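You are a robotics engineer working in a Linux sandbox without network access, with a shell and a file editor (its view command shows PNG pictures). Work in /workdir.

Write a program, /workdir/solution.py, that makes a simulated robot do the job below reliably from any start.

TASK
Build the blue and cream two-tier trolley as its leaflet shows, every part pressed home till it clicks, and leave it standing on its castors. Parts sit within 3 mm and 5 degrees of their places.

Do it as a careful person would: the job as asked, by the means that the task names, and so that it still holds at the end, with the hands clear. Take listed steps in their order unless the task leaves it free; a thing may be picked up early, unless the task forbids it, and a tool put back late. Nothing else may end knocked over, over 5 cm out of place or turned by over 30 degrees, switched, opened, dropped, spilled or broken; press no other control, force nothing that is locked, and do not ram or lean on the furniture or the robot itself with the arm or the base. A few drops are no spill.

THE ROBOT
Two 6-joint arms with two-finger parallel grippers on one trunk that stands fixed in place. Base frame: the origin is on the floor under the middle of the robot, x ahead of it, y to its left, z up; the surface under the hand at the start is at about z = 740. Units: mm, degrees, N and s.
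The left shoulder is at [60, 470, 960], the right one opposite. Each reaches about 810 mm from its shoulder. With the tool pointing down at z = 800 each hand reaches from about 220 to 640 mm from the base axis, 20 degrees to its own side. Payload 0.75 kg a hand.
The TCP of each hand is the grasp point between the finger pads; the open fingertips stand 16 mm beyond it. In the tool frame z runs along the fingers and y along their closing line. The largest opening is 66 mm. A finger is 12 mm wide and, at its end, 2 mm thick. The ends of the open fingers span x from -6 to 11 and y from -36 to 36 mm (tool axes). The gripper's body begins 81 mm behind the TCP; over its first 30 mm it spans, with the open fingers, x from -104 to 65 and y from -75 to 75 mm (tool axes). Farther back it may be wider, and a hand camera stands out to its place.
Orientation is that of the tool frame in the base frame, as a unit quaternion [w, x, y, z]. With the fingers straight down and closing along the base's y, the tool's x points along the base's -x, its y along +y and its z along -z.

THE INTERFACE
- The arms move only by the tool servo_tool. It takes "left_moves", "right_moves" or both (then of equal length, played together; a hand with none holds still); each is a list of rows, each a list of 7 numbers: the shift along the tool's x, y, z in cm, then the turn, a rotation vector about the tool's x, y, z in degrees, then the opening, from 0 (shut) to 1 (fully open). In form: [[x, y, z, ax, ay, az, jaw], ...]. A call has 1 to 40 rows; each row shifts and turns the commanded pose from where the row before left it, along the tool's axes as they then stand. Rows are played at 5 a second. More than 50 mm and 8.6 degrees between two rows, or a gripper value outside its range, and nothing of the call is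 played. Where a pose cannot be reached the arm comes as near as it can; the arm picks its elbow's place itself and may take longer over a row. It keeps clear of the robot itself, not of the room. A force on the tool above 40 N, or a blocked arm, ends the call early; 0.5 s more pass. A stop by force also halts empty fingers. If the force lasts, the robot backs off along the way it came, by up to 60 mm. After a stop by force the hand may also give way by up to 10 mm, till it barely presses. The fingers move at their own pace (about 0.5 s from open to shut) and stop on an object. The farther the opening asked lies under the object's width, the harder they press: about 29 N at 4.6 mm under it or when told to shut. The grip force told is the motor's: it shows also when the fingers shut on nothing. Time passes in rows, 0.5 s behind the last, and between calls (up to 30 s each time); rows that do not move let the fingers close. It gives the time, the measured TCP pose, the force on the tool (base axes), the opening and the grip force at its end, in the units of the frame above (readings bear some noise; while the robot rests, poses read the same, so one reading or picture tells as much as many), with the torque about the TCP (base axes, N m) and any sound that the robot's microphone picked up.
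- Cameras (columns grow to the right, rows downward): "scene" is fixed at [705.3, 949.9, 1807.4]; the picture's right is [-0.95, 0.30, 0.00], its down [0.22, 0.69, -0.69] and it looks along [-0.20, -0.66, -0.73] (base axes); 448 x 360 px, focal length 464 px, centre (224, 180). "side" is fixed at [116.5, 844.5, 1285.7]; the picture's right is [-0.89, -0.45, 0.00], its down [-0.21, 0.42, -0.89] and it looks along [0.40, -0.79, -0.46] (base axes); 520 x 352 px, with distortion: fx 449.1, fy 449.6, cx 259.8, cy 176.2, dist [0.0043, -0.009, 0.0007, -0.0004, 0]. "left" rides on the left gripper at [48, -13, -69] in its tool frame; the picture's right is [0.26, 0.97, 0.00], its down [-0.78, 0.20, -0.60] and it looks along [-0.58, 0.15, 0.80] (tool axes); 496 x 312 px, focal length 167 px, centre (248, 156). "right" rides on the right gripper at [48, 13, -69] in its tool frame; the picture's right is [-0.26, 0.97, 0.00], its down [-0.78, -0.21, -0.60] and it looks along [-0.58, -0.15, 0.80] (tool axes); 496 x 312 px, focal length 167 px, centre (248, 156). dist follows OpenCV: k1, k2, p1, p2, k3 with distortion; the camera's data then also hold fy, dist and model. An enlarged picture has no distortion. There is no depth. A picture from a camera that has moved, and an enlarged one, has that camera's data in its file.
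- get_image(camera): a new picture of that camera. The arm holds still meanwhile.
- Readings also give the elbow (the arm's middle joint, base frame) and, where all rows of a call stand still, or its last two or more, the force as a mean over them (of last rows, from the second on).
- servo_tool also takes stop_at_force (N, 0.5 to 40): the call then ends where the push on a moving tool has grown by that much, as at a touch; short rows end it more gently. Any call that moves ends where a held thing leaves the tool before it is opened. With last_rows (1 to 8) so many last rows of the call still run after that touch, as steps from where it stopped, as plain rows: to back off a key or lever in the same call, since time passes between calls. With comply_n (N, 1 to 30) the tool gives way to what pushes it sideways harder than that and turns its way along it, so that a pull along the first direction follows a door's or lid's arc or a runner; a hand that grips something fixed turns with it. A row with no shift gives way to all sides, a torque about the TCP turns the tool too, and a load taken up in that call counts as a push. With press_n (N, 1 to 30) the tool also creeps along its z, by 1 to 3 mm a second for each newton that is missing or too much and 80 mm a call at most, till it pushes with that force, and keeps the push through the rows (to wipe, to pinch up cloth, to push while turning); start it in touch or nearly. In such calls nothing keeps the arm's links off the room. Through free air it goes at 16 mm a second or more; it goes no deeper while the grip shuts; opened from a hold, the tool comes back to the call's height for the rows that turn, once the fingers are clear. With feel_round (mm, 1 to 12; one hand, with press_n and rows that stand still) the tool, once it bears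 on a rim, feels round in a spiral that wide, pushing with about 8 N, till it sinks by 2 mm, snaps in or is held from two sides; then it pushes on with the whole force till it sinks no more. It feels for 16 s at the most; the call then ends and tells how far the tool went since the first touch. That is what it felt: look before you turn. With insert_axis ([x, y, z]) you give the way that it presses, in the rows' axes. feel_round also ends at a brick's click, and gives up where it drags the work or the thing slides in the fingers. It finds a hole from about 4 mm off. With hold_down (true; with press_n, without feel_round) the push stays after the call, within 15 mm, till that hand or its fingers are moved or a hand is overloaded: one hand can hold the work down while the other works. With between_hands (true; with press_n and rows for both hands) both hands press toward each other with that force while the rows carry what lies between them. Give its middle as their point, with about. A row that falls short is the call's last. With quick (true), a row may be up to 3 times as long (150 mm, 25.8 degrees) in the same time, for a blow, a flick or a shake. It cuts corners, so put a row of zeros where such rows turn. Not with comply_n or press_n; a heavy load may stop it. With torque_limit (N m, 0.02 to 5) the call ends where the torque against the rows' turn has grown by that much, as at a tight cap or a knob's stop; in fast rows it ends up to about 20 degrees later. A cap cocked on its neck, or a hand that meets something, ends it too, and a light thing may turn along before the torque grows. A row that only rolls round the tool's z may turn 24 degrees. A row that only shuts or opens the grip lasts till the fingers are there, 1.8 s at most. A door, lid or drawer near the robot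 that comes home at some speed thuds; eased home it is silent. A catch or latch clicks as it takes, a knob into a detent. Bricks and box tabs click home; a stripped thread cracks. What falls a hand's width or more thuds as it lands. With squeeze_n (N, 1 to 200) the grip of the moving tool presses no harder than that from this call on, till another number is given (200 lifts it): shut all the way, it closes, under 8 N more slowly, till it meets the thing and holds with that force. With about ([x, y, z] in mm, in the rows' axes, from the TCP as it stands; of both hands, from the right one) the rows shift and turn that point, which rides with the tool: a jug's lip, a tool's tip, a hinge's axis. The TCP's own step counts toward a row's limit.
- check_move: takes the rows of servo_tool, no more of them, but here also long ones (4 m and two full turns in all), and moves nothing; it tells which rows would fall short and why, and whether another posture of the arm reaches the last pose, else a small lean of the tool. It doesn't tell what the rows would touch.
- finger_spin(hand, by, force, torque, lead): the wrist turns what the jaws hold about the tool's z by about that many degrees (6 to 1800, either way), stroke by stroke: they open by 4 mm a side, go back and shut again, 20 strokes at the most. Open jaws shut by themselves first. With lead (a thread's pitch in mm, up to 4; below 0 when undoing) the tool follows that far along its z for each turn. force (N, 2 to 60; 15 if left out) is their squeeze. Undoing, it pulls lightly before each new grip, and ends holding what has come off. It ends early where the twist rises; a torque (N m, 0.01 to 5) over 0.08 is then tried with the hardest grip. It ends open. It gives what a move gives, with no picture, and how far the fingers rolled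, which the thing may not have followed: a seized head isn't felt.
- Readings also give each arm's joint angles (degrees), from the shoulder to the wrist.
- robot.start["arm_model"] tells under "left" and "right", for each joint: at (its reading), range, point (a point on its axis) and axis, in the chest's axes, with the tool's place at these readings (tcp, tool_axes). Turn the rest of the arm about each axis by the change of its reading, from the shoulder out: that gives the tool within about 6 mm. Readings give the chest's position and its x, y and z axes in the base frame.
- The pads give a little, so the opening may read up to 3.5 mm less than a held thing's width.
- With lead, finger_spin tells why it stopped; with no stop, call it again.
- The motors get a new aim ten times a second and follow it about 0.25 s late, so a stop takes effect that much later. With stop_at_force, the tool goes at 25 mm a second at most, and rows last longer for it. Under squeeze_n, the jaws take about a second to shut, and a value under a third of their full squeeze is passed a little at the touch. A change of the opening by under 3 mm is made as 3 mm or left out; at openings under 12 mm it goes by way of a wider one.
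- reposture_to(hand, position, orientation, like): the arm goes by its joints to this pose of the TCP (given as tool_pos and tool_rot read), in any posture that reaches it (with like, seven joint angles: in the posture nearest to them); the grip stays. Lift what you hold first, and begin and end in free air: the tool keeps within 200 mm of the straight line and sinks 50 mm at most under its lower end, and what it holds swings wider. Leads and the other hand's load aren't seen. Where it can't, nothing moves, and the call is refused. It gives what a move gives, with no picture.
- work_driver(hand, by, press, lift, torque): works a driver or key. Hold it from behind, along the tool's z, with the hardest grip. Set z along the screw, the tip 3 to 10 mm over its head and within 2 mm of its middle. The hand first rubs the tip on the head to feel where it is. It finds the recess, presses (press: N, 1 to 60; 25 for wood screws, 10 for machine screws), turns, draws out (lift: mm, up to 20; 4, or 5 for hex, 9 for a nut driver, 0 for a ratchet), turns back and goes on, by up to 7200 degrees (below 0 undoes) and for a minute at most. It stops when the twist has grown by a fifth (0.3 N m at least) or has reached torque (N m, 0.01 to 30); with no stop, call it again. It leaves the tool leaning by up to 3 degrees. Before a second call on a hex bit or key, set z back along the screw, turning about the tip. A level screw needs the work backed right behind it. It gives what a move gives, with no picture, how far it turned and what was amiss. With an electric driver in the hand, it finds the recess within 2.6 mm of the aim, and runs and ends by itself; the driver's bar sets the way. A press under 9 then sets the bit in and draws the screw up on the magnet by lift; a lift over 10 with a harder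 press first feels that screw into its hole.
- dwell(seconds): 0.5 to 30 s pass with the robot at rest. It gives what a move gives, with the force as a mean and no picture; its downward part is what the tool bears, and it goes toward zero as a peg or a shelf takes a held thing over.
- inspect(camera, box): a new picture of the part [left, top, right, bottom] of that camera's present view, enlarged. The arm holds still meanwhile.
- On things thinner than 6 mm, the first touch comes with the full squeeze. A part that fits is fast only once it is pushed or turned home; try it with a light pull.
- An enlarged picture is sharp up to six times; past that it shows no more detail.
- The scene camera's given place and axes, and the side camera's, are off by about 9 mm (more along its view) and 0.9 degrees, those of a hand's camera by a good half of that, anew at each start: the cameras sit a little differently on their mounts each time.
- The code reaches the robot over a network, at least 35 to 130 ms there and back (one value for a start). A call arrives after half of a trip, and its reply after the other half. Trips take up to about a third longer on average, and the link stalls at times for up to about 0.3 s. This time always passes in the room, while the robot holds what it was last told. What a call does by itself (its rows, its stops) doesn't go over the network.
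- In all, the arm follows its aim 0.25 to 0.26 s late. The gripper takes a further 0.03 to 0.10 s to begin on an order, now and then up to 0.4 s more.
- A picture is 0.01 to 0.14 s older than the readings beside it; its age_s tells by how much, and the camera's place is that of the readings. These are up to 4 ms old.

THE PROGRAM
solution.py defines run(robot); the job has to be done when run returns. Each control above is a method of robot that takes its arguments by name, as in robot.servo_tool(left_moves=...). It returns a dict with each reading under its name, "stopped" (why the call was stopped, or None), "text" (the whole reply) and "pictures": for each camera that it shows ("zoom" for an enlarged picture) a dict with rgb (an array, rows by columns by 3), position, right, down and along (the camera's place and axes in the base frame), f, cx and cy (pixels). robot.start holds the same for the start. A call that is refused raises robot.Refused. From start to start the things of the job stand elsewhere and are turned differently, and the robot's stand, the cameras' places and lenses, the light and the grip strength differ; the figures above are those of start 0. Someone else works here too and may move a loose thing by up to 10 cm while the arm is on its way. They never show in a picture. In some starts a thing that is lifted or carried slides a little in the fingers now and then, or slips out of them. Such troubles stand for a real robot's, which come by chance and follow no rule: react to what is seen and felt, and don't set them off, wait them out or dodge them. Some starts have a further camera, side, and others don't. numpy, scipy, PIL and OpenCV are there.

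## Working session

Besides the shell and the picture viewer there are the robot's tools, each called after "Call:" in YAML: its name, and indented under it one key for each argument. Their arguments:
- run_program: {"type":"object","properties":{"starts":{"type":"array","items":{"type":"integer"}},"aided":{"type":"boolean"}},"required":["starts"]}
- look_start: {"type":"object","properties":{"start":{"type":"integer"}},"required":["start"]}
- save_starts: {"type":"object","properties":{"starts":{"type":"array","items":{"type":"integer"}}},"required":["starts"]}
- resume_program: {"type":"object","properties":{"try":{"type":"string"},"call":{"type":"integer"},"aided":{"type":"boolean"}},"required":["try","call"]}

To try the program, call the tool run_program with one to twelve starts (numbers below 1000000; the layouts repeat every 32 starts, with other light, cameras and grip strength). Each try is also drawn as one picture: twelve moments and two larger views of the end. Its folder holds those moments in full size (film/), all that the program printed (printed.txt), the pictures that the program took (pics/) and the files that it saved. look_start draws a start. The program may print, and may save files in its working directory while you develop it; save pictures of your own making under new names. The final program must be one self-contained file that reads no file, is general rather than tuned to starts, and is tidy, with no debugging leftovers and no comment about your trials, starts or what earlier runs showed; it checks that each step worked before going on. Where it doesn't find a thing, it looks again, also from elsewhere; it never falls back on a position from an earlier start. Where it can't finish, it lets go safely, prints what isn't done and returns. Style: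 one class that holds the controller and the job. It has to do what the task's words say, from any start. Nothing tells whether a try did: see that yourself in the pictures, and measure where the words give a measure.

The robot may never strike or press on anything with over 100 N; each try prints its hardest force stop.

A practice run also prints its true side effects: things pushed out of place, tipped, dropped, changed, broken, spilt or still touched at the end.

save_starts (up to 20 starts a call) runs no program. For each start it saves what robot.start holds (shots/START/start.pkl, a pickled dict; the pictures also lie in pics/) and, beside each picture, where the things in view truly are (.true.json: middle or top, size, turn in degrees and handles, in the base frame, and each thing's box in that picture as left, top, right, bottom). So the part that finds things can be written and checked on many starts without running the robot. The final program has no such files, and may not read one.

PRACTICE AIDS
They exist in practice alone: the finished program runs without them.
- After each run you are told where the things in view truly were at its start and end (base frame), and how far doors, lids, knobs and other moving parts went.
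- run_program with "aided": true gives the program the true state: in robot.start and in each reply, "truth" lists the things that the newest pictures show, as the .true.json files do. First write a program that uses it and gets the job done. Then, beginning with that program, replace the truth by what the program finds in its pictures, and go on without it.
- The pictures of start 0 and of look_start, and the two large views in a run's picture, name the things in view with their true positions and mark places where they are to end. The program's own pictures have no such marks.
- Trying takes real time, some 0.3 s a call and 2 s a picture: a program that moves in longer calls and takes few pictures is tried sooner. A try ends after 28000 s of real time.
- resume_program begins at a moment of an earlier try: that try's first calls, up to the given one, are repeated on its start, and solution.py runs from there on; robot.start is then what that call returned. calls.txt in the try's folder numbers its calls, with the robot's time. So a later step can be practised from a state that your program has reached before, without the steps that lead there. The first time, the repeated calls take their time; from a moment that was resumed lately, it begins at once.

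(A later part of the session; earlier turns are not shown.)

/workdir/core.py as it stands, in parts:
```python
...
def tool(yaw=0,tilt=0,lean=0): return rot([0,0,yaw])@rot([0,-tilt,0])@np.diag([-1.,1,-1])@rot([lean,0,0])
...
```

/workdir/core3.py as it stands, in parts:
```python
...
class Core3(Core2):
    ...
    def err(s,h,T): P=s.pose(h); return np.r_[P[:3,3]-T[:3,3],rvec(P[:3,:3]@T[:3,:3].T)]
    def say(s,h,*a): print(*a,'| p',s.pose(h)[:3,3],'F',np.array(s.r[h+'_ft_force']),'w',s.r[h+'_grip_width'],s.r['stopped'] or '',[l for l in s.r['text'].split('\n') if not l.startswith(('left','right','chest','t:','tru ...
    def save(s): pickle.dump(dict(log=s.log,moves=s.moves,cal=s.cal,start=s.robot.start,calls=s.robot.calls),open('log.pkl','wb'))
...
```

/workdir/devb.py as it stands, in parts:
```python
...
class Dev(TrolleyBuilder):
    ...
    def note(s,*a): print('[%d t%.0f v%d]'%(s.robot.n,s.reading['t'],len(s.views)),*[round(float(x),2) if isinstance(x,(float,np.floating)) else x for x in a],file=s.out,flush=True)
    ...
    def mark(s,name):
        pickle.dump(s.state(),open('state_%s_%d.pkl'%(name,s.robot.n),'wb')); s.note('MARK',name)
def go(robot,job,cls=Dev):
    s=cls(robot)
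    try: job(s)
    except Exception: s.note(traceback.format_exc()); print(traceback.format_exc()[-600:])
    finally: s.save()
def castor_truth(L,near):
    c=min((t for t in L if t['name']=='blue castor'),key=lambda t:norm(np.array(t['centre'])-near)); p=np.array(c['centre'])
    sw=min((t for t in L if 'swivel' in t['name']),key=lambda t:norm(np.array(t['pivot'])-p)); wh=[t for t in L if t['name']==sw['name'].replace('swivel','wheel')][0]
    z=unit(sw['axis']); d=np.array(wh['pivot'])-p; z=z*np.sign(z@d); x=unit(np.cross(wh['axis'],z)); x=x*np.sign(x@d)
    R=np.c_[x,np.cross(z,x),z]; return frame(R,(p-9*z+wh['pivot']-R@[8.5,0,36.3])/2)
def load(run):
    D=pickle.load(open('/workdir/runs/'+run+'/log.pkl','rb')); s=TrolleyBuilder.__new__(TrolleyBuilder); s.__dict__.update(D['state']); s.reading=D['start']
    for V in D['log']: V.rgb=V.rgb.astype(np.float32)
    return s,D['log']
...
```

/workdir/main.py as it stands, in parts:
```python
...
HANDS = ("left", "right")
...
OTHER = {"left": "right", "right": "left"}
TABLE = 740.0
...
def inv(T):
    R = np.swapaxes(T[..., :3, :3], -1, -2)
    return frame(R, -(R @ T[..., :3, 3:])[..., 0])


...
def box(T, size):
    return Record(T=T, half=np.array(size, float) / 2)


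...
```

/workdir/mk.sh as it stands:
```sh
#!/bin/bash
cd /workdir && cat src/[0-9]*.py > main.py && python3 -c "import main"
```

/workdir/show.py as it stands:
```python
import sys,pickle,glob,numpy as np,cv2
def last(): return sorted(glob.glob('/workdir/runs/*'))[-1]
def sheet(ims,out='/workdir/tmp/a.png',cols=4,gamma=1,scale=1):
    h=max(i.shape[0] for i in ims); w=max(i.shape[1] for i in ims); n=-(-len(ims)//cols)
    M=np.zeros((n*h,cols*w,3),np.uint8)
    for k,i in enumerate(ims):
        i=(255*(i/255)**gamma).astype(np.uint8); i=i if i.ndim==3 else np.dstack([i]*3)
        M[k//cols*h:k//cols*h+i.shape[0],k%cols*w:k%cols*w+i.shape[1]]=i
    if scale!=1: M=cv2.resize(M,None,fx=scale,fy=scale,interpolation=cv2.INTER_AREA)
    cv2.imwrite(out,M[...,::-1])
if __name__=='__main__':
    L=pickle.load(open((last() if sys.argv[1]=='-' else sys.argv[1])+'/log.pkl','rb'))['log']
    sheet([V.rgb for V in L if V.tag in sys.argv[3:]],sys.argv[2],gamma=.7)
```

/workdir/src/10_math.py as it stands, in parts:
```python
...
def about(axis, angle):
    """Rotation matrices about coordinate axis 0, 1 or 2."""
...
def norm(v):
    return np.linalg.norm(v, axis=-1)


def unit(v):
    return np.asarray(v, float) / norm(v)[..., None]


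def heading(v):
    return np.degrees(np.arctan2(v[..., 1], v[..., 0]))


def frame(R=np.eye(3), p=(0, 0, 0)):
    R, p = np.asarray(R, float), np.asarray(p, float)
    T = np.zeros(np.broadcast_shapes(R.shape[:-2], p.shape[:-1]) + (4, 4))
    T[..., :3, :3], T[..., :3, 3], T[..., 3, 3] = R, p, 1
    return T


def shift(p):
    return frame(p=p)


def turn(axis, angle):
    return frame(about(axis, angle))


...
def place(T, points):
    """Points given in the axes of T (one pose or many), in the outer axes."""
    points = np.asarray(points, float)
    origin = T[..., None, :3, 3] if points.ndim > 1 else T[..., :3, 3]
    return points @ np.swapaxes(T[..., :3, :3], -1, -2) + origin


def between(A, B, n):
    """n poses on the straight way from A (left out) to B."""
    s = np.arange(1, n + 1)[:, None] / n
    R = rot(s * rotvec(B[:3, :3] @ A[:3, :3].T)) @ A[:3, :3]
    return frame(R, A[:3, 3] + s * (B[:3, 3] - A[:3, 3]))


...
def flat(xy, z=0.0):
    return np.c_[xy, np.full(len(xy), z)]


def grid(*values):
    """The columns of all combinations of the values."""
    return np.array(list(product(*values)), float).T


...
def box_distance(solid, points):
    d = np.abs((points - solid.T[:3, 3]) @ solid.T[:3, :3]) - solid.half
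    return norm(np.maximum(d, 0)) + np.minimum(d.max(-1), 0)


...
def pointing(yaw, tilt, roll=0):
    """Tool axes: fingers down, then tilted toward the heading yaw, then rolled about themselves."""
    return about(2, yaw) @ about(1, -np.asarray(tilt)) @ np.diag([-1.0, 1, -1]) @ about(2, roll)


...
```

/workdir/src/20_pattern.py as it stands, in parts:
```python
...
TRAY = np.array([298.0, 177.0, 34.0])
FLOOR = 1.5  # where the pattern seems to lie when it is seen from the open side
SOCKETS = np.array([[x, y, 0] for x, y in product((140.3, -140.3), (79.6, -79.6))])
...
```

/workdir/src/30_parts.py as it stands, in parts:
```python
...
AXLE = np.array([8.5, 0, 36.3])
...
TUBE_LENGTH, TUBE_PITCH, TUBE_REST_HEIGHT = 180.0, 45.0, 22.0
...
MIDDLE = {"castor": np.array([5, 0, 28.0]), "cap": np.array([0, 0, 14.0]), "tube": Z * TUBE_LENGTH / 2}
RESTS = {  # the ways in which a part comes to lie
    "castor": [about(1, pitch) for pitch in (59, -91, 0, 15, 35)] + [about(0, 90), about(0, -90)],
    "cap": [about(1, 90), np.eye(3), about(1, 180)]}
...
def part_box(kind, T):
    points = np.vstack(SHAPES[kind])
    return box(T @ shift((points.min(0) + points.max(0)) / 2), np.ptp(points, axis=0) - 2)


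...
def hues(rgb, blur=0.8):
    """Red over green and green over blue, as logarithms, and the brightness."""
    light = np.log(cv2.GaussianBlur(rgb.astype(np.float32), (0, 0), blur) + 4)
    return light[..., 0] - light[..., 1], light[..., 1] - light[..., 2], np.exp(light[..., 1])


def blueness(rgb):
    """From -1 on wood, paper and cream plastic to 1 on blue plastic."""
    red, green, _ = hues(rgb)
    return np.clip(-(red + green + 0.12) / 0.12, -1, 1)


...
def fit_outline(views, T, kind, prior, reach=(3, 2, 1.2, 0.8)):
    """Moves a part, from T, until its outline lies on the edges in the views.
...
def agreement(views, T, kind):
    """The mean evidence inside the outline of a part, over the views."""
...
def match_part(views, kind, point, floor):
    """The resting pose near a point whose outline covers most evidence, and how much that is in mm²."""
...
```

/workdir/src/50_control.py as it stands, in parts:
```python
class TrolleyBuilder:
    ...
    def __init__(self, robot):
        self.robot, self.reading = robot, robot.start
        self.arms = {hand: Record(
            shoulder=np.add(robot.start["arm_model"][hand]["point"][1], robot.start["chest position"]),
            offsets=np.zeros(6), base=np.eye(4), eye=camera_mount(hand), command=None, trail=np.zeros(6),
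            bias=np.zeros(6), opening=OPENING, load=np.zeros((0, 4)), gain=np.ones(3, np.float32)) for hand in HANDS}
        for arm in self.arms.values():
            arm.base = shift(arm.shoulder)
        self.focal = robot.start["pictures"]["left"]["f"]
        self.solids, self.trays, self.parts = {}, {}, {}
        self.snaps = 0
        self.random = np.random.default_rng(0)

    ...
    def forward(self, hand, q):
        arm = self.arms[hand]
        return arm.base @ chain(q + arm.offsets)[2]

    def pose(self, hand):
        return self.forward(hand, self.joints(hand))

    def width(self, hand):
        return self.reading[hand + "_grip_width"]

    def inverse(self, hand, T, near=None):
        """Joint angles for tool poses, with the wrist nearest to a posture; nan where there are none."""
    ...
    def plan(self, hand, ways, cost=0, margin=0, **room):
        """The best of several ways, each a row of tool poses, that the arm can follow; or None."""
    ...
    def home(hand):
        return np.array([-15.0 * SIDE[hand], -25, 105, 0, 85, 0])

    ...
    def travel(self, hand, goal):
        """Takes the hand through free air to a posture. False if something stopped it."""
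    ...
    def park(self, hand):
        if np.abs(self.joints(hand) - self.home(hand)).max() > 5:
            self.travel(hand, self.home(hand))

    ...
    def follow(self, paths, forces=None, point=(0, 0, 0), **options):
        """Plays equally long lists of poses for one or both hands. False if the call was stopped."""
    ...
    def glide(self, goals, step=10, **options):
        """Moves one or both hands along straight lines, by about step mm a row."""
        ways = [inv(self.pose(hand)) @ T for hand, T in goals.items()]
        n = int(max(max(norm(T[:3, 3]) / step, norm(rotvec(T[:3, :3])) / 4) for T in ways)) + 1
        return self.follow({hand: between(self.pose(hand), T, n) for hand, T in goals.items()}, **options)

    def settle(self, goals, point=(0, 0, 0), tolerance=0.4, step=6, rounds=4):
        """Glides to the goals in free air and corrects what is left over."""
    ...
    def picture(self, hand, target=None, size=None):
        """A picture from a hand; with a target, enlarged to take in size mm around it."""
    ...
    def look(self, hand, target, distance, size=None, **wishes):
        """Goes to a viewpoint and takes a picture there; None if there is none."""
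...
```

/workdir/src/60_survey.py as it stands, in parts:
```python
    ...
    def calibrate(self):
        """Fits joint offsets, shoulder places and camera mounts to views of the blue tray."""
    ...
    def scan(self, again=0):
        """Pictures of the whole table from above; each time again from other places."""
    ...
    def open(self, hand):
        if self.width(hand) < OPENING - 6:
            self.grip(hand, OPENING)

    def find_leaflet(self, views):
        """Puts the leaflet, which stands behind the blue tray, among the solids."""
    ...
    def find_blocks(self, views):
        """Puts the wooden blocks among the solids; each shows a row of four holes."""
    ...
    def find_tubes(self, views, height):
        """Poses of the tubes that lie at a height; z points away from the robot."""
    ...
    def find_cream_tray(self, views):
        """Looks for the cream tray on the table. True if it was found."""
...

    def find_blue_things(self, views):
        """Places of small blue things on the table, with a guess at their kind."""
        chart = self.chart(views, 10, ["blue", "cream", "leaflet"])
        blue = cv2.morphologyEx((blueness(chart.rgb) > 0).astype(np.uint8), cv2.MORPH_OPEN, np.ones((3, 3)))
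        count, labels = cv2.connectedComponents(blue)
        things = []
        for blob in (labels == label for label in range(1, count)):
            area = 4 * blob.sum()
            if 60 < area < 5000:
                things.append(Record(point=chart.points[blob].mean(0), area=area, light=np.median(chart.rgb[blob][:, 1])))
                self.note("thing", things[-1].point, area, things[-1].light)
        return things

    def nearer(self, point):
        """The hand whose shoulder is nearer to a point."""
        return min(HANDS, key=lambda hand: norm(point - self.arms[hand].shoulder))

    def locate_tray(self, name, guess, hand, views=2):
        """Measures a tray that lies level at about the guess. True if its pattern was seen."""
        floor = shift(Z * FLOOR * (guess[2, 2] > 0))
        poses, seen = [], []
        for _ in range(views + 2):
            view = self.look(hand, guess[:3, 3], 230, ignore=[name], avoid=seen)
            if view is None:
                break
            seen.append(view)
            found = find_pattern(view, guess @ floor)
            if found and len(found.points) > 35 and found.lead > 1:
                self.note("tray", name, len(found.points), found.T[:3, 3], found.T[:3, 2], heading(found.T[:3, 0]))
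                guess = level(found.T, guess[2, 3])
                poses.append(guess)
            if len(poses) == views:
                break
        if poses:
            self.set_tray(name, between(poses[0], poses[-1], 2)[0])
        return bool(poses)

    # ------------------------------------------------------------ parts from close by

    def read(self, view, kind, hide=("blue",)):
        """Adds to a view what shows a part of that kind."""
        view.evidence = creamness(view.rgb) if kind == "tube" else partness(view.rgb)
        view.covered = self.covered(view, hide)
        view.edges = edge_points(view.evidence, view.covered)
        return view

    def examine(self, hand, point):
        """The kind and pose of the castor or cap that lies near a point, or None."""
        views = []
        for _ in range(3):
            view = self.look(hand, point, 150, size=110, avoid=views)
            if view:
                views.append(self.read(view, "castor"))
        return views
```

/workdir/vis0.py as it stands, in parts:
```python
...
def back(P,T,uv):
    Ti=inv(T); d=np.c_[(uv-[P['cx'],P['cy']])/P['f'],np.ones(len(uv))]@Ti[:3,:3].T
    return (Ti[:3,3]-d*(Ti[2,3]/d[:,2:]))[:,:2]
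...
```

View /workdir/tmp/a.png

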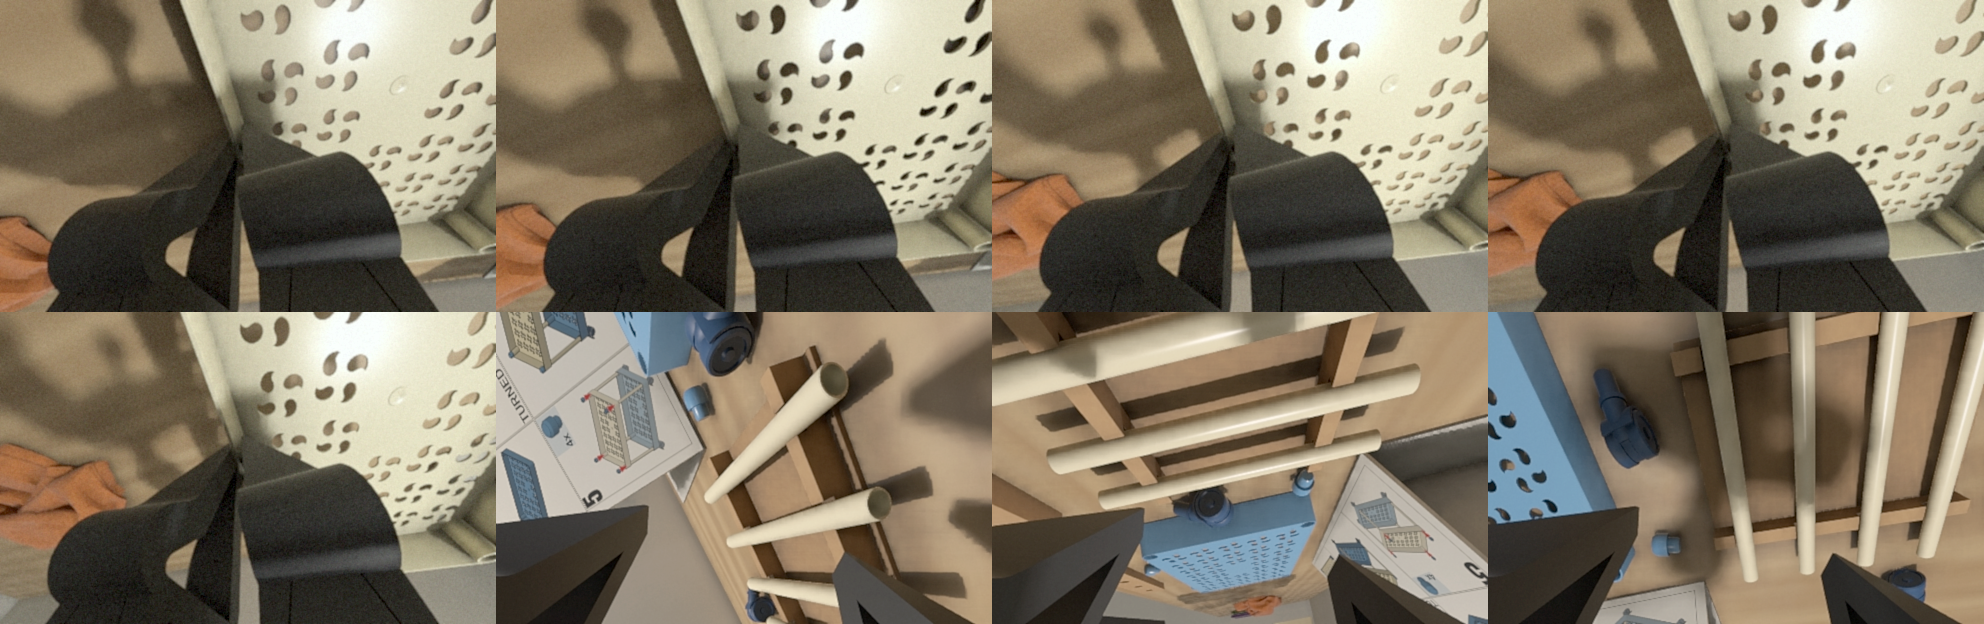

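```bash
cd /workdir
python3 - <<'E'
p='/workdir/src/20_pattern.py'; s=open(p).read()
s=s.replace("FLOOR = 1.5","FLOOR = 2.5"); open(p,'w').write(s)
p='/workdir/src/60_survey.py'; s=open(p).read()
i=s.index("    def examine(self"); s=s[:i]
a=s.index("    def find_blue_things"); b=s.index("    def nearer")
s=s[:a]+'''    def find_blue_things(self, views):
        """Lists the small blue things on the table, with a guess at their kind."""
        for name in [name for name, part in self.parts.items() if part.kind != "tube"]:
            self.forget(name)
        chart = self.chart(views, 10, ["blue", "cream", "leaflet"])
        blue = cv2.morphologyEx((blueness(chart.rgb) > 0).astype(np.uint8), cv2.MORPH_OPEN, np.ones((3, 3)))
        count, labels = cv2.connectedComponents(blue)
        for blob in (labels == label for label in range(1, count)):
            area, light = 4 * blob.sum(), np.median(chart.rgb[blob][:, 1])
            if 100 < area < 5000:
                self.register("castor" if area > 6.5 * light else "cap", chart.points[blob].mean(0))
                self.note("thing", chart.points[blob].mean(0), area, light)

    def find_bare_table(self, views):
        """Keeps the places at which bare wood lies all round."""
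        chart = self.chart(views, 0, ["blue", "cream", "leaflet"])
        red, green, _ = hues(chart.rgb, 1)
        wood = (red > 0.1) & (red < 0.5) & (green > 0.05) | (blueness(chart.rgb) > -0.9) & (red < 0) & (green < -0.1)
        wood = cv2.morphologyEx((wood & (chart.count > 0)).astype(np.uint8), cv2.MORPH_CLOSE, np.ones((9, 9)))
        inside = cv2.distanceTransform(np.pad(wood, 1), cv2.DIST_L2, 5)[1:-1, 1:-1] > 20
        self.bare = chart.points[::5, ::5][inside[::5, ::5]]

    def register(self, kind, point, T=None):
        """Puts a loose part on the list and among the solids."""
        name = next(name for name in (f"part {i}" for i in range(999)) if name not in self.parts)
        self.parts[name] = Record(kind=kind, point=point, T=T, views=[])
        size = [44, 44, 104] if kind == "castor" else [24, 24, 40]
        self.solids[name] = box(shift([*point[:2], TABLE]), size) if T is None else part_box(kind, T)
        return name

    def forget(self, name):
        del self.parts[name], self.solids[name]

    def survey(self):
        views = self.calibrate() + self.scan()
        self.find_leaflet(views)
        self.find_blocks(views)
        self.find_blue_things(views)
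        self.find_cream_tray(views)
        self.park("right")
        self.list_tubes(views)
        self.find_bare_table(views)

    def list_tubes(self, views):
        tubes = self.find_tubes(views, TUBE_REST_HEIGHT)[:4]
        for T in tubes:
            self.register("tube", place(T, MIDDLE["tube"]), T)
        middle = np.mean([place(T, MIDDLE["tube"]) for T in tubes], 0)
        rest = frame(about(2, np.median([heading(T[:3, 2]) for T in tubes])), [*middle[:2], TABLE])
        self.solids["rest"] = box(rest, [150, 190, 8])
        for x in (55, -55):
            self.solids[f"rail {x}"] = box(rest @ shift(X * x), [13, 184, 48])

'''+s[b:]
s+='''    def examine(self, name, hand):
        """Looks closely at a castor or cap. Its new name on the list, or None if nothing is there."""
        point = self.parts[name].point
        for _ in range(3):
            views = []
            for _ in range(3):
                view = self.look(hand, point, 160, size=120, avoid=views, ignore=[name])
                views += [self.read(view, "castor")] if view else []
            self.forget(name)
            if not views:
                return None
            score, T, kind = max(((*match_part(views, kind, point, TABLE), kind) for kind in RESTS), key=lambda m: m[0])
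            if score < 100:
                return None
            T = fit_outline(views, T, kind, [0.03] * 3 + [0.1] * 3)
            point, good = place(T, MIDDLE[kind]), agreement(views, T, kind) > 0.55
            self.note("examine", kind, score, agreement(views, T, kind), point, T[:3, 2], T[:3, 1])
            name = self.register(kind, point, T if good else None)
            if good:
                return name
        self.forget(name)
        return None

    def find(self, kind, hand):
        """The name of a castor or cap, as near to that hand as there is one, freshly measured."""
        def distance(name):
            return norm(self.parts[name].point - self.arms[hand].shoulder)

        for again in range(4):
            while names := [name for name, part in self.parts.items()
                            if part.kind == kind or again and part.T is None]:
                name = min(names, key=distance)
                looker = hand if distance(name) < 680 else self.nearer(self.parts[name].point)
                self.park(OTHER[looker])
                name = self.examine(name, looker)
                if name and self.parts[name].kind == kind:
                    return name
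            self.find_blue_things(self.scan(again))
        raise RuntimeError(f"no further {kind} is to be found")

'''
open(p,'w').write(s)
p='/workdir/src/30_parts.py'; s=open(p).read()
s+='''PAD = np.array([3.5, 0, 16])  # the middle of the fingertips' edge, in the tool's axes
HOLDS = {  # the opening for each hold, and the widths that it may read
    "wheel": (36, 19.5, 25), "stem": (24, 9, 14), "cap": (27, 14.5, 19.5), "tube": (26, 9, 14), "wall": (24, 0.7, 5)}
PAWL = np.array([[-22, 35], [-22, 8], [-20, 3], [-12, 1.5], [-6, 0], [0, -2], [1, -5], [0, -8], [0, -13]])
SEAT = {"castor": 15, "cap": 9}


def upright(across, origin):
    """The frame with z up whose y lies along a level direction."""
    return frame(about(2, heading(across) - 90), origin)


def fingers(pitch, flip, tips):
    """The tool pitched about y, with the middle of its fingertips at a point."""
    return frame(about(1, pitch) @ pointing(flip, 0), tips) @ shift(-PAD)


def grasps(kind, T):
    """Ways to hold a castor or cap: the hold, tool poses, their costs, and the part's pose in the tool.

    A castor that is held by its wheel swings freely; its pose is then that of its axle, with z along the tool.
    """
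    pitch, flip, yaw, roll = grid(range(-50, 51, 10), (0, 180), (0, -12, 12, -24, 24), (0, -8, 8, -16, 16))
    cost = np.abs(yaw) + 1.5 * np.abs(roll)
    off, tilt = frame(about(2, yaw) @ about(0, roll)), np.radians(pitch)
    if kind == "castor" and abs(T[2, 1]) < 0.6:
        grip = fingers(0, flip, -10 * Z)
        return "wheel", upright(T[:3, 1], place(T, AXLE)) @ off @ turn(1, pitch) @ grip, cost + pitch ** 2 / 80, inv(grip)
    along, height = (15.7, 9.1) if kind == "cap" else (8, 10.5)
    depth = height - 2.7 - 6 * np.abs(np.sin(tilt)) - 15 * np.abs(np.sin(np.radians(roll)))
    grip = fingers(pitch, flip, np.c_[6 * np.cos(tilt) - 6 * (kind == "cap") * (pitch >= 0) * 0 - 6, 0 * tilt, -depth])
    cost += np.where(depth < 0.5, np.inf, 0) + (pitch ** 2 / 80 if kind == "cap" else (pitch + 10) ** 2 / 40)
    if kind == "castor":
        cost[pitch > 0] = np.inf
    poses = upright(np.cross(Z, T[:3, 2]), place(T, Z * along)) @ off @ grip
    return "cap" if kind == "cap" else "stem", poses, cost, inv(grip) @ turn(1, 90) @ shift(-Z * along)


def approach(poses, back=(55, 20, 0)):
    """Ways that lead along the tool to the poses."""
    return poses[:, None] @ shift(-np.outer(back, Z))


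'''.replace("6 * np.cos(tilt) - 6 * (kind == \"cap\") * (pitch >= 0) * 0 - 6","6 * np.cos(tilt) - 6")
open(p,'w').write(s)
E
cat > src/70_handle.py <<'E'
    # ------------------------------------------------------------ taking and leaving

    def holds(self, hand):
        hold = self.arms[hand].hold
        return hold is not None and HOLDS[hold][1] < self.width(hand) < HOLDS[hold][2]

    def expect(self, condition, trouble):
        if not condition:
            raise RuntimeError(trouble)

    def carry(self, hand, posture):
        self.expect(self.travel(hand, posture) and self.holds(hand), f"the {hand} hand lost its load or met something")

    def close_in(self, ways, hold):
        """Takes the hands down the planned ways and shuts them."""
        self.expect(self.settle({way.hand: way.poses[-1] for way in ways}, PAD, 0.5, rounds=2), "the fingers met something")
        self.grip([way.hand for way in ways], 0)
        for way in ways:
            self.arms[way.hand].hold = hold
        self.note("took", hold, [self.width(way.hand) for way in ways])
        self.expect(all(self.holds(way.hand) for way in ways), f"the fingers missed the {hold}")

    def let_go(self, hand, back=45):
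        """Opens the fingers a little and draws them back."""
        arm = self.arms[hand]
        self.grip(hand, HOLDS[arm.hold][0])
        arm.hold, arm.load = None, np.zeros((0, 4))
        self.glide({hand: self.pose(hand) @ shift(-Z * back)})

    def plan_grasp(self, hand, name, extra=0):
        part = self.parts[name]
        hold, poses, cost, inside = grasps(part.kind, part.T)
        way = self.plan(hand, approach(poses), cost + extra, opening=HOLDS[hold][0], ignore=[name, "arm"])
        if way:
            way.hold, way.inside = hold, inside[way.index]
        return way

    def take(self, name, way):
        """Picks up a part by a planned way, if a last look shows it where it was."""
        hand, arm, part = way.hand, self.arms[way.hand], self.parts[name]
        self.park(OTHER[hand])
        self.grip(hand, HOLDS[way.hold][0])
        self.expect(self.travel(hand, way.q[0]), "the arm met something")
        view = self.read(self.picture(hand, part.point, 90), part.kind)
        self.note("last look", agreement([view], part.T, part.kind), way.cost, way.q[-1])
        self.expect(agreement([view], part.T, part.kind) > 0.3, f"the {part.kind} has moved")
        self.close_in([way], way.hold)
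        miss = (inv(self.pose(hand)) @ way.poses[-1])[:3, 3] * [1, 0, 1]
        arm.inside = shift(miss) @ way.inside
        self.forget(name)
        self.expect(self.glide({hand: shift(Z * 55) @ self.pose(hand)}) and self.holds(hand), "the part slipped out")
        arm.load = np.array([[*arm.inside[:3, 3], 39]] if way.hold == "wheel"
                            else [[*place(arm.inside, MIDDLE[part.kind]), 28 if way.hold == "stem" else 14]])

    def clearance(self, points, ignore=()):
        """How far points on the table are from the nearest solid."""
        return np.min([box_distance(solid, points + Z * up) for name, solid in self.solids.items()
                       for up in (3, 20, 50) if name not in ignore], 0)

    def lay_down(self, hand, taker):
        """Lays the castor or cap that a hand holds on a free place where the taker can get it well."""
        arm, shoulder = self.arms[hand], self.arms[taker].shoulder
        spots = self.bare[norm(self.bare - arm.shoulder) < 720]
        worth = (np.minimum(self.clearance(spots), 70) - np.maximum(norm(spots - shoulder) - 540, 0) / 3
                 - np.maximum(norm(spots - arm.shoulder) - 560, 0) / 5 - norm(spots - self.pose(hand)[:3, 3]) / 30)
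        spot, yaw, pitch = grid(np.argsort(-worth)[:40], range(0, 360, 20), range(-45, 46, 15) if arm.hold == "wheel" else [0])
        spots, cost = spots[spot.astype(int)], pitch ** 2 / 80 - worth[spot.astype(int)]
        base = frame(about(2, yaw), spots)
        if arm.hold == "wheel":
            path = np.array([[-30, 0, 70], [-30, 0, 41], [-10, 0, 30], [7, 0, 20], [15, 0, 17.3]])
            ways = base[:, None] @ shift(path) @ turn(1, pitch)[:, None] @ inv(arm.inside)
        else:
            height, slope = (25, 80) if arm.hold == "stem" else (9.8, 90)
            kind = "castor" if arm.hold == "stem" else "cap"
            path = np.outer([height + 50, height + 15, height], Z)
            ways = base[:, None] @ shift(path) @ turn(1, slope) @ shift(-Z * MIDDLE[kind][2]) @ inv(arm.inside)
        ends = place(base, [[-22, 0, 0], [22, 0, 0]])
        cost += np.maximum(30 - self.clearance(ends.reshape(-1, 3)).reshape(-1, 2).min(1), 0) * 3
        cost += 10 * (base[:, :3, 0] * unit(spots - shoulder)).sum(1)
        way = self.plan(hand, ways, cost, opening=HOLDS[arm.hold][0], load=np.zeros((0, 4)))
        self.expect(way, "there is no free place on the table")
        self.note("lay", spots[way.index], yaw[way.index], way.cost, way.q[-1])
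        self.carry(hand, way.q[0])
        self.settle({hand: way.poses[1]}, rounds=1)
        self.follow({hand: np.concatenate([between(a, b, 3) for a, b in zip(way.poses[1:], way.poses[2:])])})
        kind = "cap" if arm.hold == "cap" else "castor"
        self.let_go(hand)
        self.register(kind, spots[way.index] + Z * 10)

    def shift_part(self, name, taker):
        """Moves a part, with whichever hand can, to where the taker can get it well."""
        ways = [way for way in (self.plan_grasp(hand, name) for hand in HANDS) if way]
        self.expect(ways, f"a {self.parts[name].kind} can't be reached")
        way = min(ways, key=lambda way: way.cost)
        self.take(name, way)
        self.lay_down(way.hand, taker)

    def push(self, hand, T, point, forces=(8, 14, 20, 25, 30)):
        """Presses down ever harder on a point of the tool, which is to end at T. True if something clicked."""
        snaps = self.snaps
        for force in forces:
            going = self.follow({hand: [T]}, {hand: -Z * force}, point)
            self.note("push", force, place(self.pose(hand), point) - place(T, point), self.reading[hand + "_ft_force"])
            if self.snaps > snaps or not going:
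                break
        self.follow({hand: [T if self.snaps > snaps else self.pose(hand)]})
        return self.snaps > snaps

    # ------------------------------------------------------------ the castors

    def socket(self, tray, corner, top):
        """The mouth of a socket, on the rim's side or on the underside."""
        return place(self.trays[tray], SOCKETS[corner] + Z * TRAY[2] * top)

    def fetch_castor(self, hand):
        for _ in range(4):
            name = self.find("castor", hand)
            way = self.plan_grasp(hand, name)
            if way and way.hold == "wheel" and way.cost < 90:
                return self.take(name, way)
            self.shift_part(name, hand)
        raise RuntimeError("no castor could be taken by its wheel")

    def fit_castor(self, corner):
        """Drags the hanging stem into its socket, sets it upright there and presses it home."""
        hand = self.nearer(self.socket("blue", corner, False))
        arm, tray = self.arms[hand], self.trays["blue"]
        self.fetch_castor(hand)
        self.locate_tray("blue", tray, OTHER[hand])
        self.park(OTHER[hand])
        tray, mouth = self.trays["blue"], self.socket("blue", corner, False)
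        outward = heading(mouth - place(tray, SOCKETS[corner] * X))
        yaw, pitch = grid([outward] if abs(outward) > 90 else range(0, 360, 15), range(-55, 56, 5))
        path = np.r_[np.insert(PAWL, 1, 0, 1), [-Z * SEAT["castor"]]] + AXLE
        ways = frame(about(2, yaw), mouth)[:, None] @ shift(path) @ turn(1, pitch)[:, None] @ inv(arm.inside)
        way = self.plan(hand, ways, pitch ** 2 / 60, opening=HOLDS["wheel"][0], load=np.zeros((0, 4)))
        self.expect(way, "a castor's socket can't be reached")
        self.note("insert", yaw[way.index], pitch[way.index], way.cost, way.q[-1])
        axle = arm.inside[:3, 3]
        self.carry(hand, way.q[0])
        self.settle({hand: way.poses[1]}, axle)
        self.follow({hand: np.concatenate([between(a, b, 2) for a, b in zip(way.poses[1:-1], way.poses[2:-1])])})
        self.expect(self.push(hand, way.poses[-1], axle), "a castor didn't click")
        self.wheels[corner] = inv(tray) @ frame(about(2, yaw[way.index]), mouth) @ shift(path[-1])
        self.solids[f"castor {corner}"] = box(tray @ self.wheels[corner], [32, 24, 28])
        self.let_go(hand)

E
sed -i 's/bias=np.zeros(6), opening=OPENING, load=np.zeros((0, 4)), gain/bias=np.zeros(6), opening=OPENING, hold=None, inside=None, load=np.zeros((0, 4)),\n            gain/; s/self.solids, self.trays, self.parts = {}, {}, {}/self.solids, self.trays, self.parts, self.wheels = {}, {}, {}, {}/' src/50_control.py
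cat > solution.py <<'E'
import sys; sys.path.insert(0,'/workdir')
from devb import *
def job(s):
    s.survey(); s.mark('survey')
    for c in sorted(range(4),key=lambda c:(np.round(s.socket('blue',c,0)[1],-2),-s.socket('blue',c,0)[0])):
        s.fit_castor(c); s.mark('castor')
    for h in HANDS: s.park(h)
    s.mark('castors')
def run(robot): go(robot,job)
E
./mk.sh
cat > tmp/t2.py <<'E'
import sys; sys.path.insert(0,'/workdir')
from devb import *
from show import sheet
ims=[]
for run in sys.argv[1:]:
    s,L=load(run); s.parts={}
    views=[V for V in L if V.tag in('scan','pattern_views')]
    for V in views: V.T=s.forward(V.hand,V.q)@s.arms[V.hand].eye
    s.find_bare_table(views); c=s.chart(views,0,["blue","cream","leaflet"]); im=np.clip(c.rgb,0,255).astype(np.uint8).copy()
    for p in s.bare: u,v=((p-c.points[0,0])[:2]/2).astype(int); im[v,u]=(0,255,0)
    ims.append(im)
sheet(ims,cols=5,gamma=.8)
E
python3 tmp/t2.py 012_start1 012_start4 012_start5 012_start6 012_start19
```

```text
(no output)
```

View /workdir/tmp/a.png

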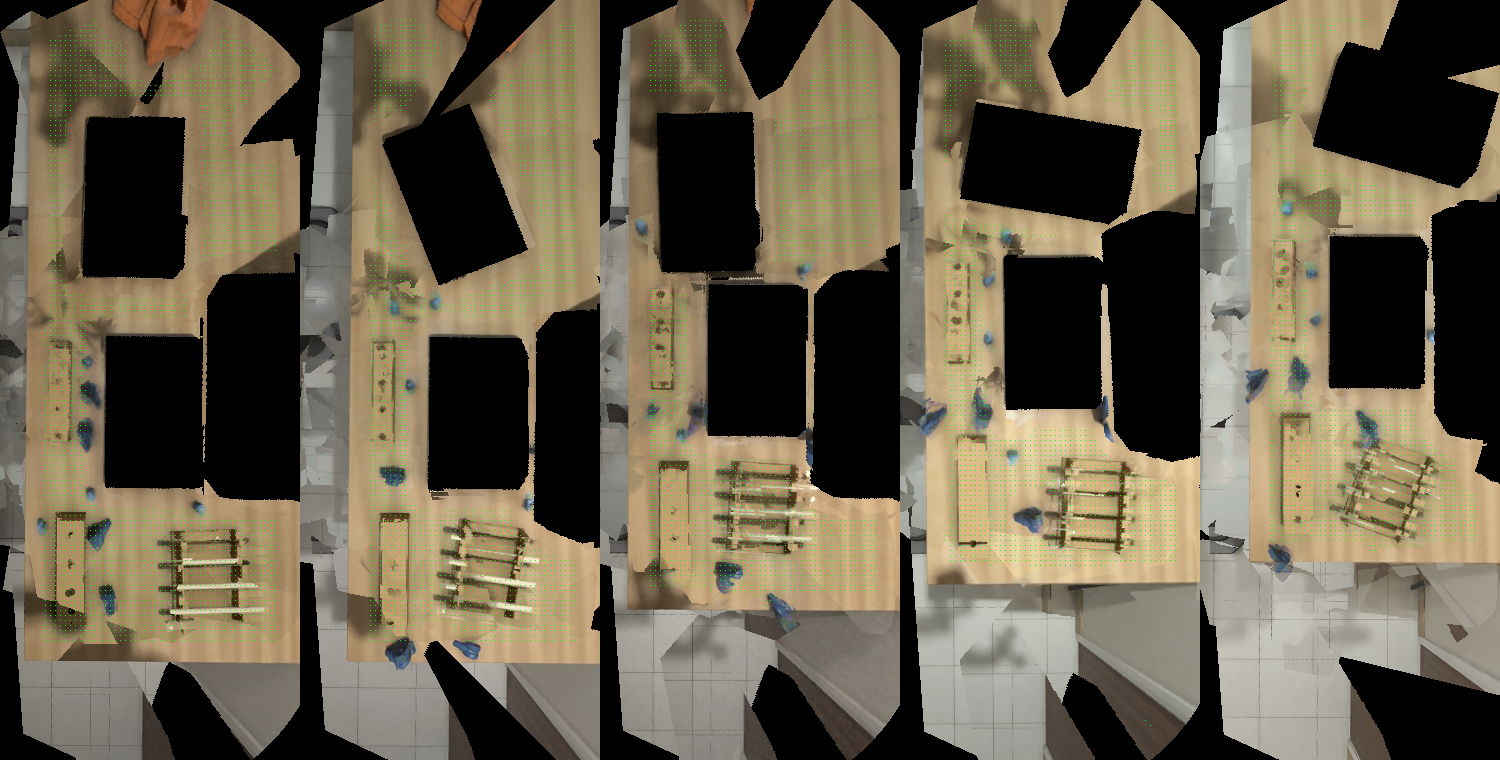

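```bash
cd /workdir; python3 - <<'E'
p='/workdir/src/60_survey.py'; s=open(p).read()
a=s.index("    def find_bare_table"); b=s.index("    def register")
s=s[:a]+'''    def find_table(self, views):
        """Finds the table's front and left edges, and keeps places well within them."""
        chart = self.chart(views, 0)
        wood = cv2.morphologyEx((hues(chart.rgb, 1)[0] > 0.13).astype(np.uint8), cv2.MORPH_OPEN, np.ones((7, 7)))
        x, y = chart.points[0, :, 0], chart.points[:, 0, 1]
        front = np.median(x[wood[np.abs(y) < 300].argmax(1)])
        left = np.median(y[::-1][wood[::-1, (x > front + 10) & (x < front + 200)].argmax(0)])
        self.spots = flat(grid(np.arange(front + 35, 620, 10), np.arange(-400, left - 40, 10)).T, TABLE)
        self.note("table", front, left)

'''+s[b:]
s=s.replace("self.find_bare_table","self.find_table")
open(p,'w').write(s)
E
sed -i 's/self\.bare/self.spots/g' src/70_handle.py; ./mk.sh
```

```text
(no output)
```

Call:
run_program:
  starts: [0]
  aided: true

```text
start 0: the program ran to its end; ended at 226 s after 180 calls; force stops 0; side effects: trolley castor3 wheel is still touched; picture: runs/014_start0/film.png
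truly, at the start (base frame, mm): blue trolley tray middle [500.0, 10.0, 757.0], turned -90.0 degrees; blue castor middle [653.0, 357.0, 749.0], turned -80.0 degrees; blue castor middle [557.0, 454.0, 749.0], turned -161.0 degrees; blue castor middle [470.0, 187.0, 749.0], turned -168.0 degrees; blue castor middle [366.0, 138.0, 749.0], turned -135.0 degrees; cream tube middle [520.0, 388.0, 762.0], turned -90.0 degrees; cream tube middle [520.0, 343.0, 762.0], turned -90.0 degrees; cream tube middle [520.0, 298.0, 762.0], turned -90.0 degrees; cream tube middle [520.0, 253.0, 762.0], turned -90.0 degrees; cream trolley tray middle [480.0, -361.0, 757.0], turned -6.0 degrees; blue end cap middle [575.0, 190.0, 749.0], turned 80.0 degrees; blue end cap middle [374.0, 17.0, 749.0], turned -43.0 degrees; blue end cap middle [395.0, -175.0, 749.0], turned 48.0 degrees; blue end cap middle [269.0, -2.0, 749.0], turned 119.0 degrees; fourth blue castor swivel middle [382.0, 154.0, 755.0], turned to 0.3 degrees (shut 0.0, open 360.0); fourth blue castor wheel middle [386.0, 158.0, 756.0], turned to -2.8 degrees (shut 0.0, open 360.0)
truly, at the end (base frame, mm): blue trolley tray middle [506.0, 12.0, 757.0], turned -88.0 degrees; blue castor middle [653.0, 357.0, 749.0], turned -80.0 degrees; blue castor middle [557.0, 454.0, 749.0], turned -161.0 degrees; blue castor middle [470.0, 187.0, 749.0], turned -168.0 degrees; blue castor middle [593.0, -125.0, 783.0], turned 34.0 degrees; cream tube middle [520.0, 388.0, 762.0], turned -90.0 degrees; cream tube middle [520.0, 343.0, 762.0], turned -90.0 degrees; cream tube middle [520.0, 298.0, 762.0], turned -90.0 degrees; cream tube middle [520.0, 253.0, 762.0], turned -90.0 degrees; cream trolley tray middle [480.0, -361.0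, 757.0], turned -6.0 degrees; blue end cap middle [575.0, 190.0, 749.0], turned 80.0 degrees; blue end cap middle [374.0, 17.0, 749.0], turned -43.0 degrees; blue end cap middle [395.0, -175.0, 749.0], turned 48.0 degrees; blue end cap middle [269.0, -2.0, 749.0], turned 119.0 degrees; fourth blue castor wheel middle [569.0, -139.0, 791.0], turned to -18.4 degrees (shut 0.0, open 360.0); fourth blue castor swivel middle [575.0, -136.0, 789.0], turned to -2.4 degrees (shut 0.0, open 360.0)
truly, parts that move: fourth blue castor swivel turns from 0 (shut) to 360 (open) degrees: 0.3 at the start, -2.4 to 0.3 on the way, -2.4 at the end; fourth blue castor wheel turns from 0 (shut) to 360 (open) degrees: -2.8 at the start, -104.2 to 1.3 on the way, -18.4 at the end; third blue castor swivel turns from 0 (shut) to 360 (open) degrees: 0.3 at the start, 0.3 to 0.3 on the way, 0.3 at the end; third blue castor wheel turns from 0 (shut) to 360 (open) degrees: -1.9 at the start, -1.9 to -1.9 on the way, -1.9 at the end; second blue castor swivel turns from 0 (shut) to 360 (open) degrees: 0.3 at the start, 0.3 to 0.3 on the way, 0.3 at the end; second blue castor wheel turns from 0 (shut) to 360 (open) degrees: -1.9 at the start, -1.9 to -1.9 on the way, -1.9 at the end
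Traceback (most recent call last):
  File "/workdir/devb.py", line 31, in go
    try: job(s)
         ~~~^^^
  File "solution.py", line 6, in job
    s.fit_castor(c); s.mark('castor')
    ~~~~~~~~~~~~^^^
  File "/workdir/main.py", line 1345, in fit_castor
    self.expect(self.push(hand, way.poses[-1], axle), "a castor didn't click")
    ~~~~~~~~~~~^^^^^^^^^^^^^^^^^^^^^^^^^^^^^^^^^^^^^^^^^^^^^^^^^^^^^^^^^^^^^^^
  File "/workdir/main.py", line 1211, in expect
    raise RuntimeError(trouble)
RuntimeError: a castor didn't click
```

```bash
cd /workdir; sed -n '/table/,$p' runs/014_start0/notes.txt | cut -c1-220
```

```text
[113 t131 v35] table 262.0 508.0
[113 t131 v35] MARK survey
[123 t144 v38] examine castor 910.55 0.77 [390.29 152.86 755.46] [0.6  0.6  0.53] [-0.7   0.72 -0.03]
[127 t149 v39] last look 0.87 21.69 [-50.99  40.09  92.51  22.96  55.7   64.78]
[131 t155 v39] took wheel [22.5]
[132 t158 v39] lay [297. 140. 740.] 240.0 -17.92 [ -54.81   31.77  105.95   -2.35   45.58 -118.56]
[149 t180 v42] examine castor 992.87 0.82 [294.95 133.28 755.01] [-0.42 -0.73  0.53] [ 0.87 -0.5  -0.  ]
[154 t188 v43] last look 0.6 26.3 [ 71.8   54.93  64.69 -13.32  33.6   20.94]
[158 t195 v43] took wheel [22.5]
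[162 t200 v44] tray blue 138 [510.52  10.33 773.93] [ 0. -0. -1.] 90.01
[165 t204 v45] tray blue 112 [511.13  10.05 774.41] [-0. -0. -1.] 90.06
[166 t206 v45] insert 210.0 25.0 15.41 [34.45 49.45 65.72 -5.42 42.27  7.79]
[175 t220 v45] push 8 [-2.88 -3.78 -5.79] [2.8, 1.2, 6.9]
[176 t221 v45] push 14 [-4.28 -4.47 -5.96] [-1.2, -2.6, 8.6]
[177 t222 v45] push 20 [-4.48 -4.47 -6.05] [7.3, 4.2, 11.6]
[178 t224 v45] push 25 [-5.95 -5.31 -6.29] [2.6, 0.3, 15.4]
[179 t225 v45] push 30 [-7.   -5.94 -6.12] [-1.6, -2.5, 21.4]
[180 t226 v45] Traceback (most recent call last):
  File "/workdir/devb.py", line 31, in go
    try: job(s)
         ~~~^^^
  File "solution.py", line 6, in job
    s.fit_castor(c); s.mark('castor')
    ~~~~~~~~~~~~^^^
  File "/workdir/main.py", line 1345, in fit_castor
    self.expect(self.push(hand, way.poses[-1], axle), "a castor didn't click")
    ~~~~~~~~~~~^^^^^^^^^^^^^^^^^^^^^^^^^^^^^^^^^^^^^^^^^^^^^^^^^^^^^^^^^^^^^^^
  File "/workdir/main.py", line 1211, in expect
    raise RuntimeError(trouble)
RuntimeError: a castor didn't click

[180 t226 v45] real 100 s cpu 12 s
```

```bash
cd /workdir; cat >> devb.py <<'E'
def resume(s,run,n):
    import glob
    s.__dict__.update(pickle.load(open(glob.glob('/workdir/runs/%s/state_*_%d.pkl'%(run,n))[0],'rb'))); s.robot.n=n
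E
cat > solution.py <<'E'
import sys; sys.path.insert(0,'/workdir')
from devb import *
def job(s):
    resume(s,'014_start0',113)
    corner=sorted(range(4),key=lambda c:(np.round(s.socket('blue',c,0)[1],-2),-s.socket('blue',c,0)[0]))[0]
    hand='right'; arm=s.arms[hand]
    s.fetch_castor(hand); s.locate_tray("blue", s.trays['blue'], 'left'); s.park('left'); s.mark('held')
    mouth=s.socket('blue',corner,0); path = np.r_[np.insert(PAWL, 1, 0, 1), [-Z * SEAT["castor"]]] + AXLE
    P=frame(about(2,210),mouth)@shift(path)@turn(1,25)@inv(arm.inside); axle=arm.inside[:3,3]
    s.carry(hand,s.inverse(hand,P[0]))
    s.look('left',mouth+Z*20,170,direction=[-.5,.85,.35]); s.tag='w'
    for i,T in enumerate(P[:-1]):
        s.settle({hand:T},axle) if i<2 else s.follow({hand:between(P[i-1],T,2)})
        V=s.picture('left',mouth+Z*25,100); V.T0=s.pose(hand)@arm.inside; V.mouth=mouth
        try: C=castor_truth(V.truth,mouth); s.note(i,place(s.pose(hand),axle)-place(T,axle),'true axle-mouth',place(C,AXLE)-mouth,'want',place(T,axle)-mouth,'z',C[:3,2])
        except Exception as e: s.note(e)
def run(robot): go(robot,job)
E
```

```text
(no output)
```

Call:
resume_program:
  try: "014_start0"
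  call: 113
  aided: true

```text
start 0: the program crashed; ended at 131 s after 0 calls; force stops 0; side effects: none; picture: runs/015_start0/film.png
truly, at the start (base frame, mm): blue trolley tray middle [500.0, 10.0, 757.0], turned -90.0 degrees; blue castor middle [653.0, 357.0, 749.0], turned -80.0 degrees; blue castor middle [557.0, 454.0, 749.0], turned -161.0 degrees; blue castor middle [470.0, 187.0, 749.0], turned -168.0 degrees; blue castor middle [366.0, 138.0, 749.0], turned -135.0 degrees; cream tube middle [520.0, 388.0, 762.0], turned -90.0 degrees; cream tube middle [520.0, 343.0, 762.0], turned -90.0 degrees; cream tube middle [520.0, 298.0, 762.0], turned -90.0 degrees; cream tube middle [520.0, 253.0, 762.0], turned -90.0 degrees; cream trolley tray middle [480.0, -361.0, 757.0], turned -6.0 degrees; blue end cap middle [575.0, 190.0, 749.0], turned 80.0 degrees; blue end cap middle [374.0, 17.0, 749.0], turned -43.0 degrees; blue end cap middle [395.0, -175.0, 749.0], turned 48.0 degrees; blue end cap middle [269.0, -2.0, 749.0], turned 119.0 degrees; fourth blue castor swivel middle [382.0, 154.0, 755.0], turned to 0.3 degrees (shut 0.0, open 360.0); fourth blue castor wheel middle [386.0, 158.0, 756.0], turned to -2.8 degrees (shut 0.0, open 360.0)
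truly, at the end (base frame, mm): blue trolley tray middle [500.0, 10.0, 757.0], turned -90.0 degrees; blue castor middle [653.0, 357.0, 749.0], turned -80.0 degrees; blue castor middle [557.0, 454.0, 749.0], turned -161.0 degrees; blue castor middle [470.0, 187.0, 749.0], turned -168.0 degrees; blue castor middle [366.0, 138.0, 749.0], turned -135.0 degrees; cream tube middle [520.0, 388.0, 762.0], turned -90.0 degrees; cream tube middle [520.0, 343.0, 762.0], turned -90.0 degrees; cream tube middle [520.0, 298.0, 762.0], turned -90.0 degrees; cream tube middle [520.0, 253.0, 762.0], turned -90.0 degrees; cream trolley tray middle [480.0, -361.0, 757.0], turned -6.0 degrees; blue end cap middle [575.0, 190.0, 749.0], turned 80.0 degrees; blue end cap middle [374.0, 17.0, 749.0], turned -43.0 degrees; blue end cap middle [395.0, -175.0, 749.0], turned 48.0 degrees; blue end cap middle [269.0, -2.0, 749.0], turned 119.0 degrees; castor block middle [345.0, 320.0, 751.0], turned -90.0 degrees; tube rest middle [520.0, 320.0, 751.0], turned -90.0 degrees
truly, parts that move: fourth blue castor swivel turns from 0 (shut) to 360 (open) degrees: 0.3 at the start, 0.3 to 0.3 on the way, 0.3 at the end; fourth blue castor wheel turns from 0 (shut) to 360 (open) degrees: -2.8 at the start, -2.8 to -2.8 on the way, -2.8 at the end; third blue castor swivel turns from 0 (shut) to 360 (open) degrees: 0.3 at the start, 0.3 to 0.3 on the way, 0.3 at the end; third blue castor wheel turns from 0 (shut) to 360 (open) degrees: -1.9 at the start, -1.9 to -1.9 on the way, -1.9 at the end; second blue castor swivel turns from 0 (shut) to 360 (open) degrees: 0.3 at the start, 0.3 to 0.3 on the way, 0.3 at the end; second blue castor wheel turns from 0 (shut) to 360 (open) degrees: -1.9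 at the start, -1.9 to -1.9 on the way, -1.9 at the end
Traceback (most recent call last):
  File "solution.py", line 17, in run
    def run(robot): go(robot,job)
                    ~~^^^^^^^^^^^
  File "/workdir/devb.py", line 30, in go
    s=cls(robot)
  File "/workdir/devb.py", line 19, in __init__
    spy=Spy(robot); spy.owner=s; s.views=[]; s.tag=''; s.out=open('notes.txt','w'); s.t0=time.time(); super().__init__(spy)
                                                                                                      ~~~~~~~~~~~~~~~~^^^^^
  File "/workdir/main.py", line 570, in __init__
    self.focal = robot.start["pictures"]["left"]["f"]
                 ~~~~~~~~~~~~~~~~~~~~~~~^^^^^^^^
KeyError: 'left'
```

```bash
cd /workdir; cat runs/015*/notes.txt | cut -c1-220; python3 show.py - tmp/a.png w
```

```text
Traceback (most recent call last):
  File "/workdir/show.py", line 12, in <module>
    L=pickle.load(open((last() if sys.argv[1]=='-' else sys.argv[1])+'/log.pkl','rb'))['log']
                  ~~~~^^^^^^^^^^^^^^^^^^^^^^^^^^^^^^^^^^^^^^^^^^^^^^^^^^^^^^^^^^^^^^^
FileNotFoundError: [Errno 2] No such file or directory: '/workdir/runs/015_start0/log.pkl'
```

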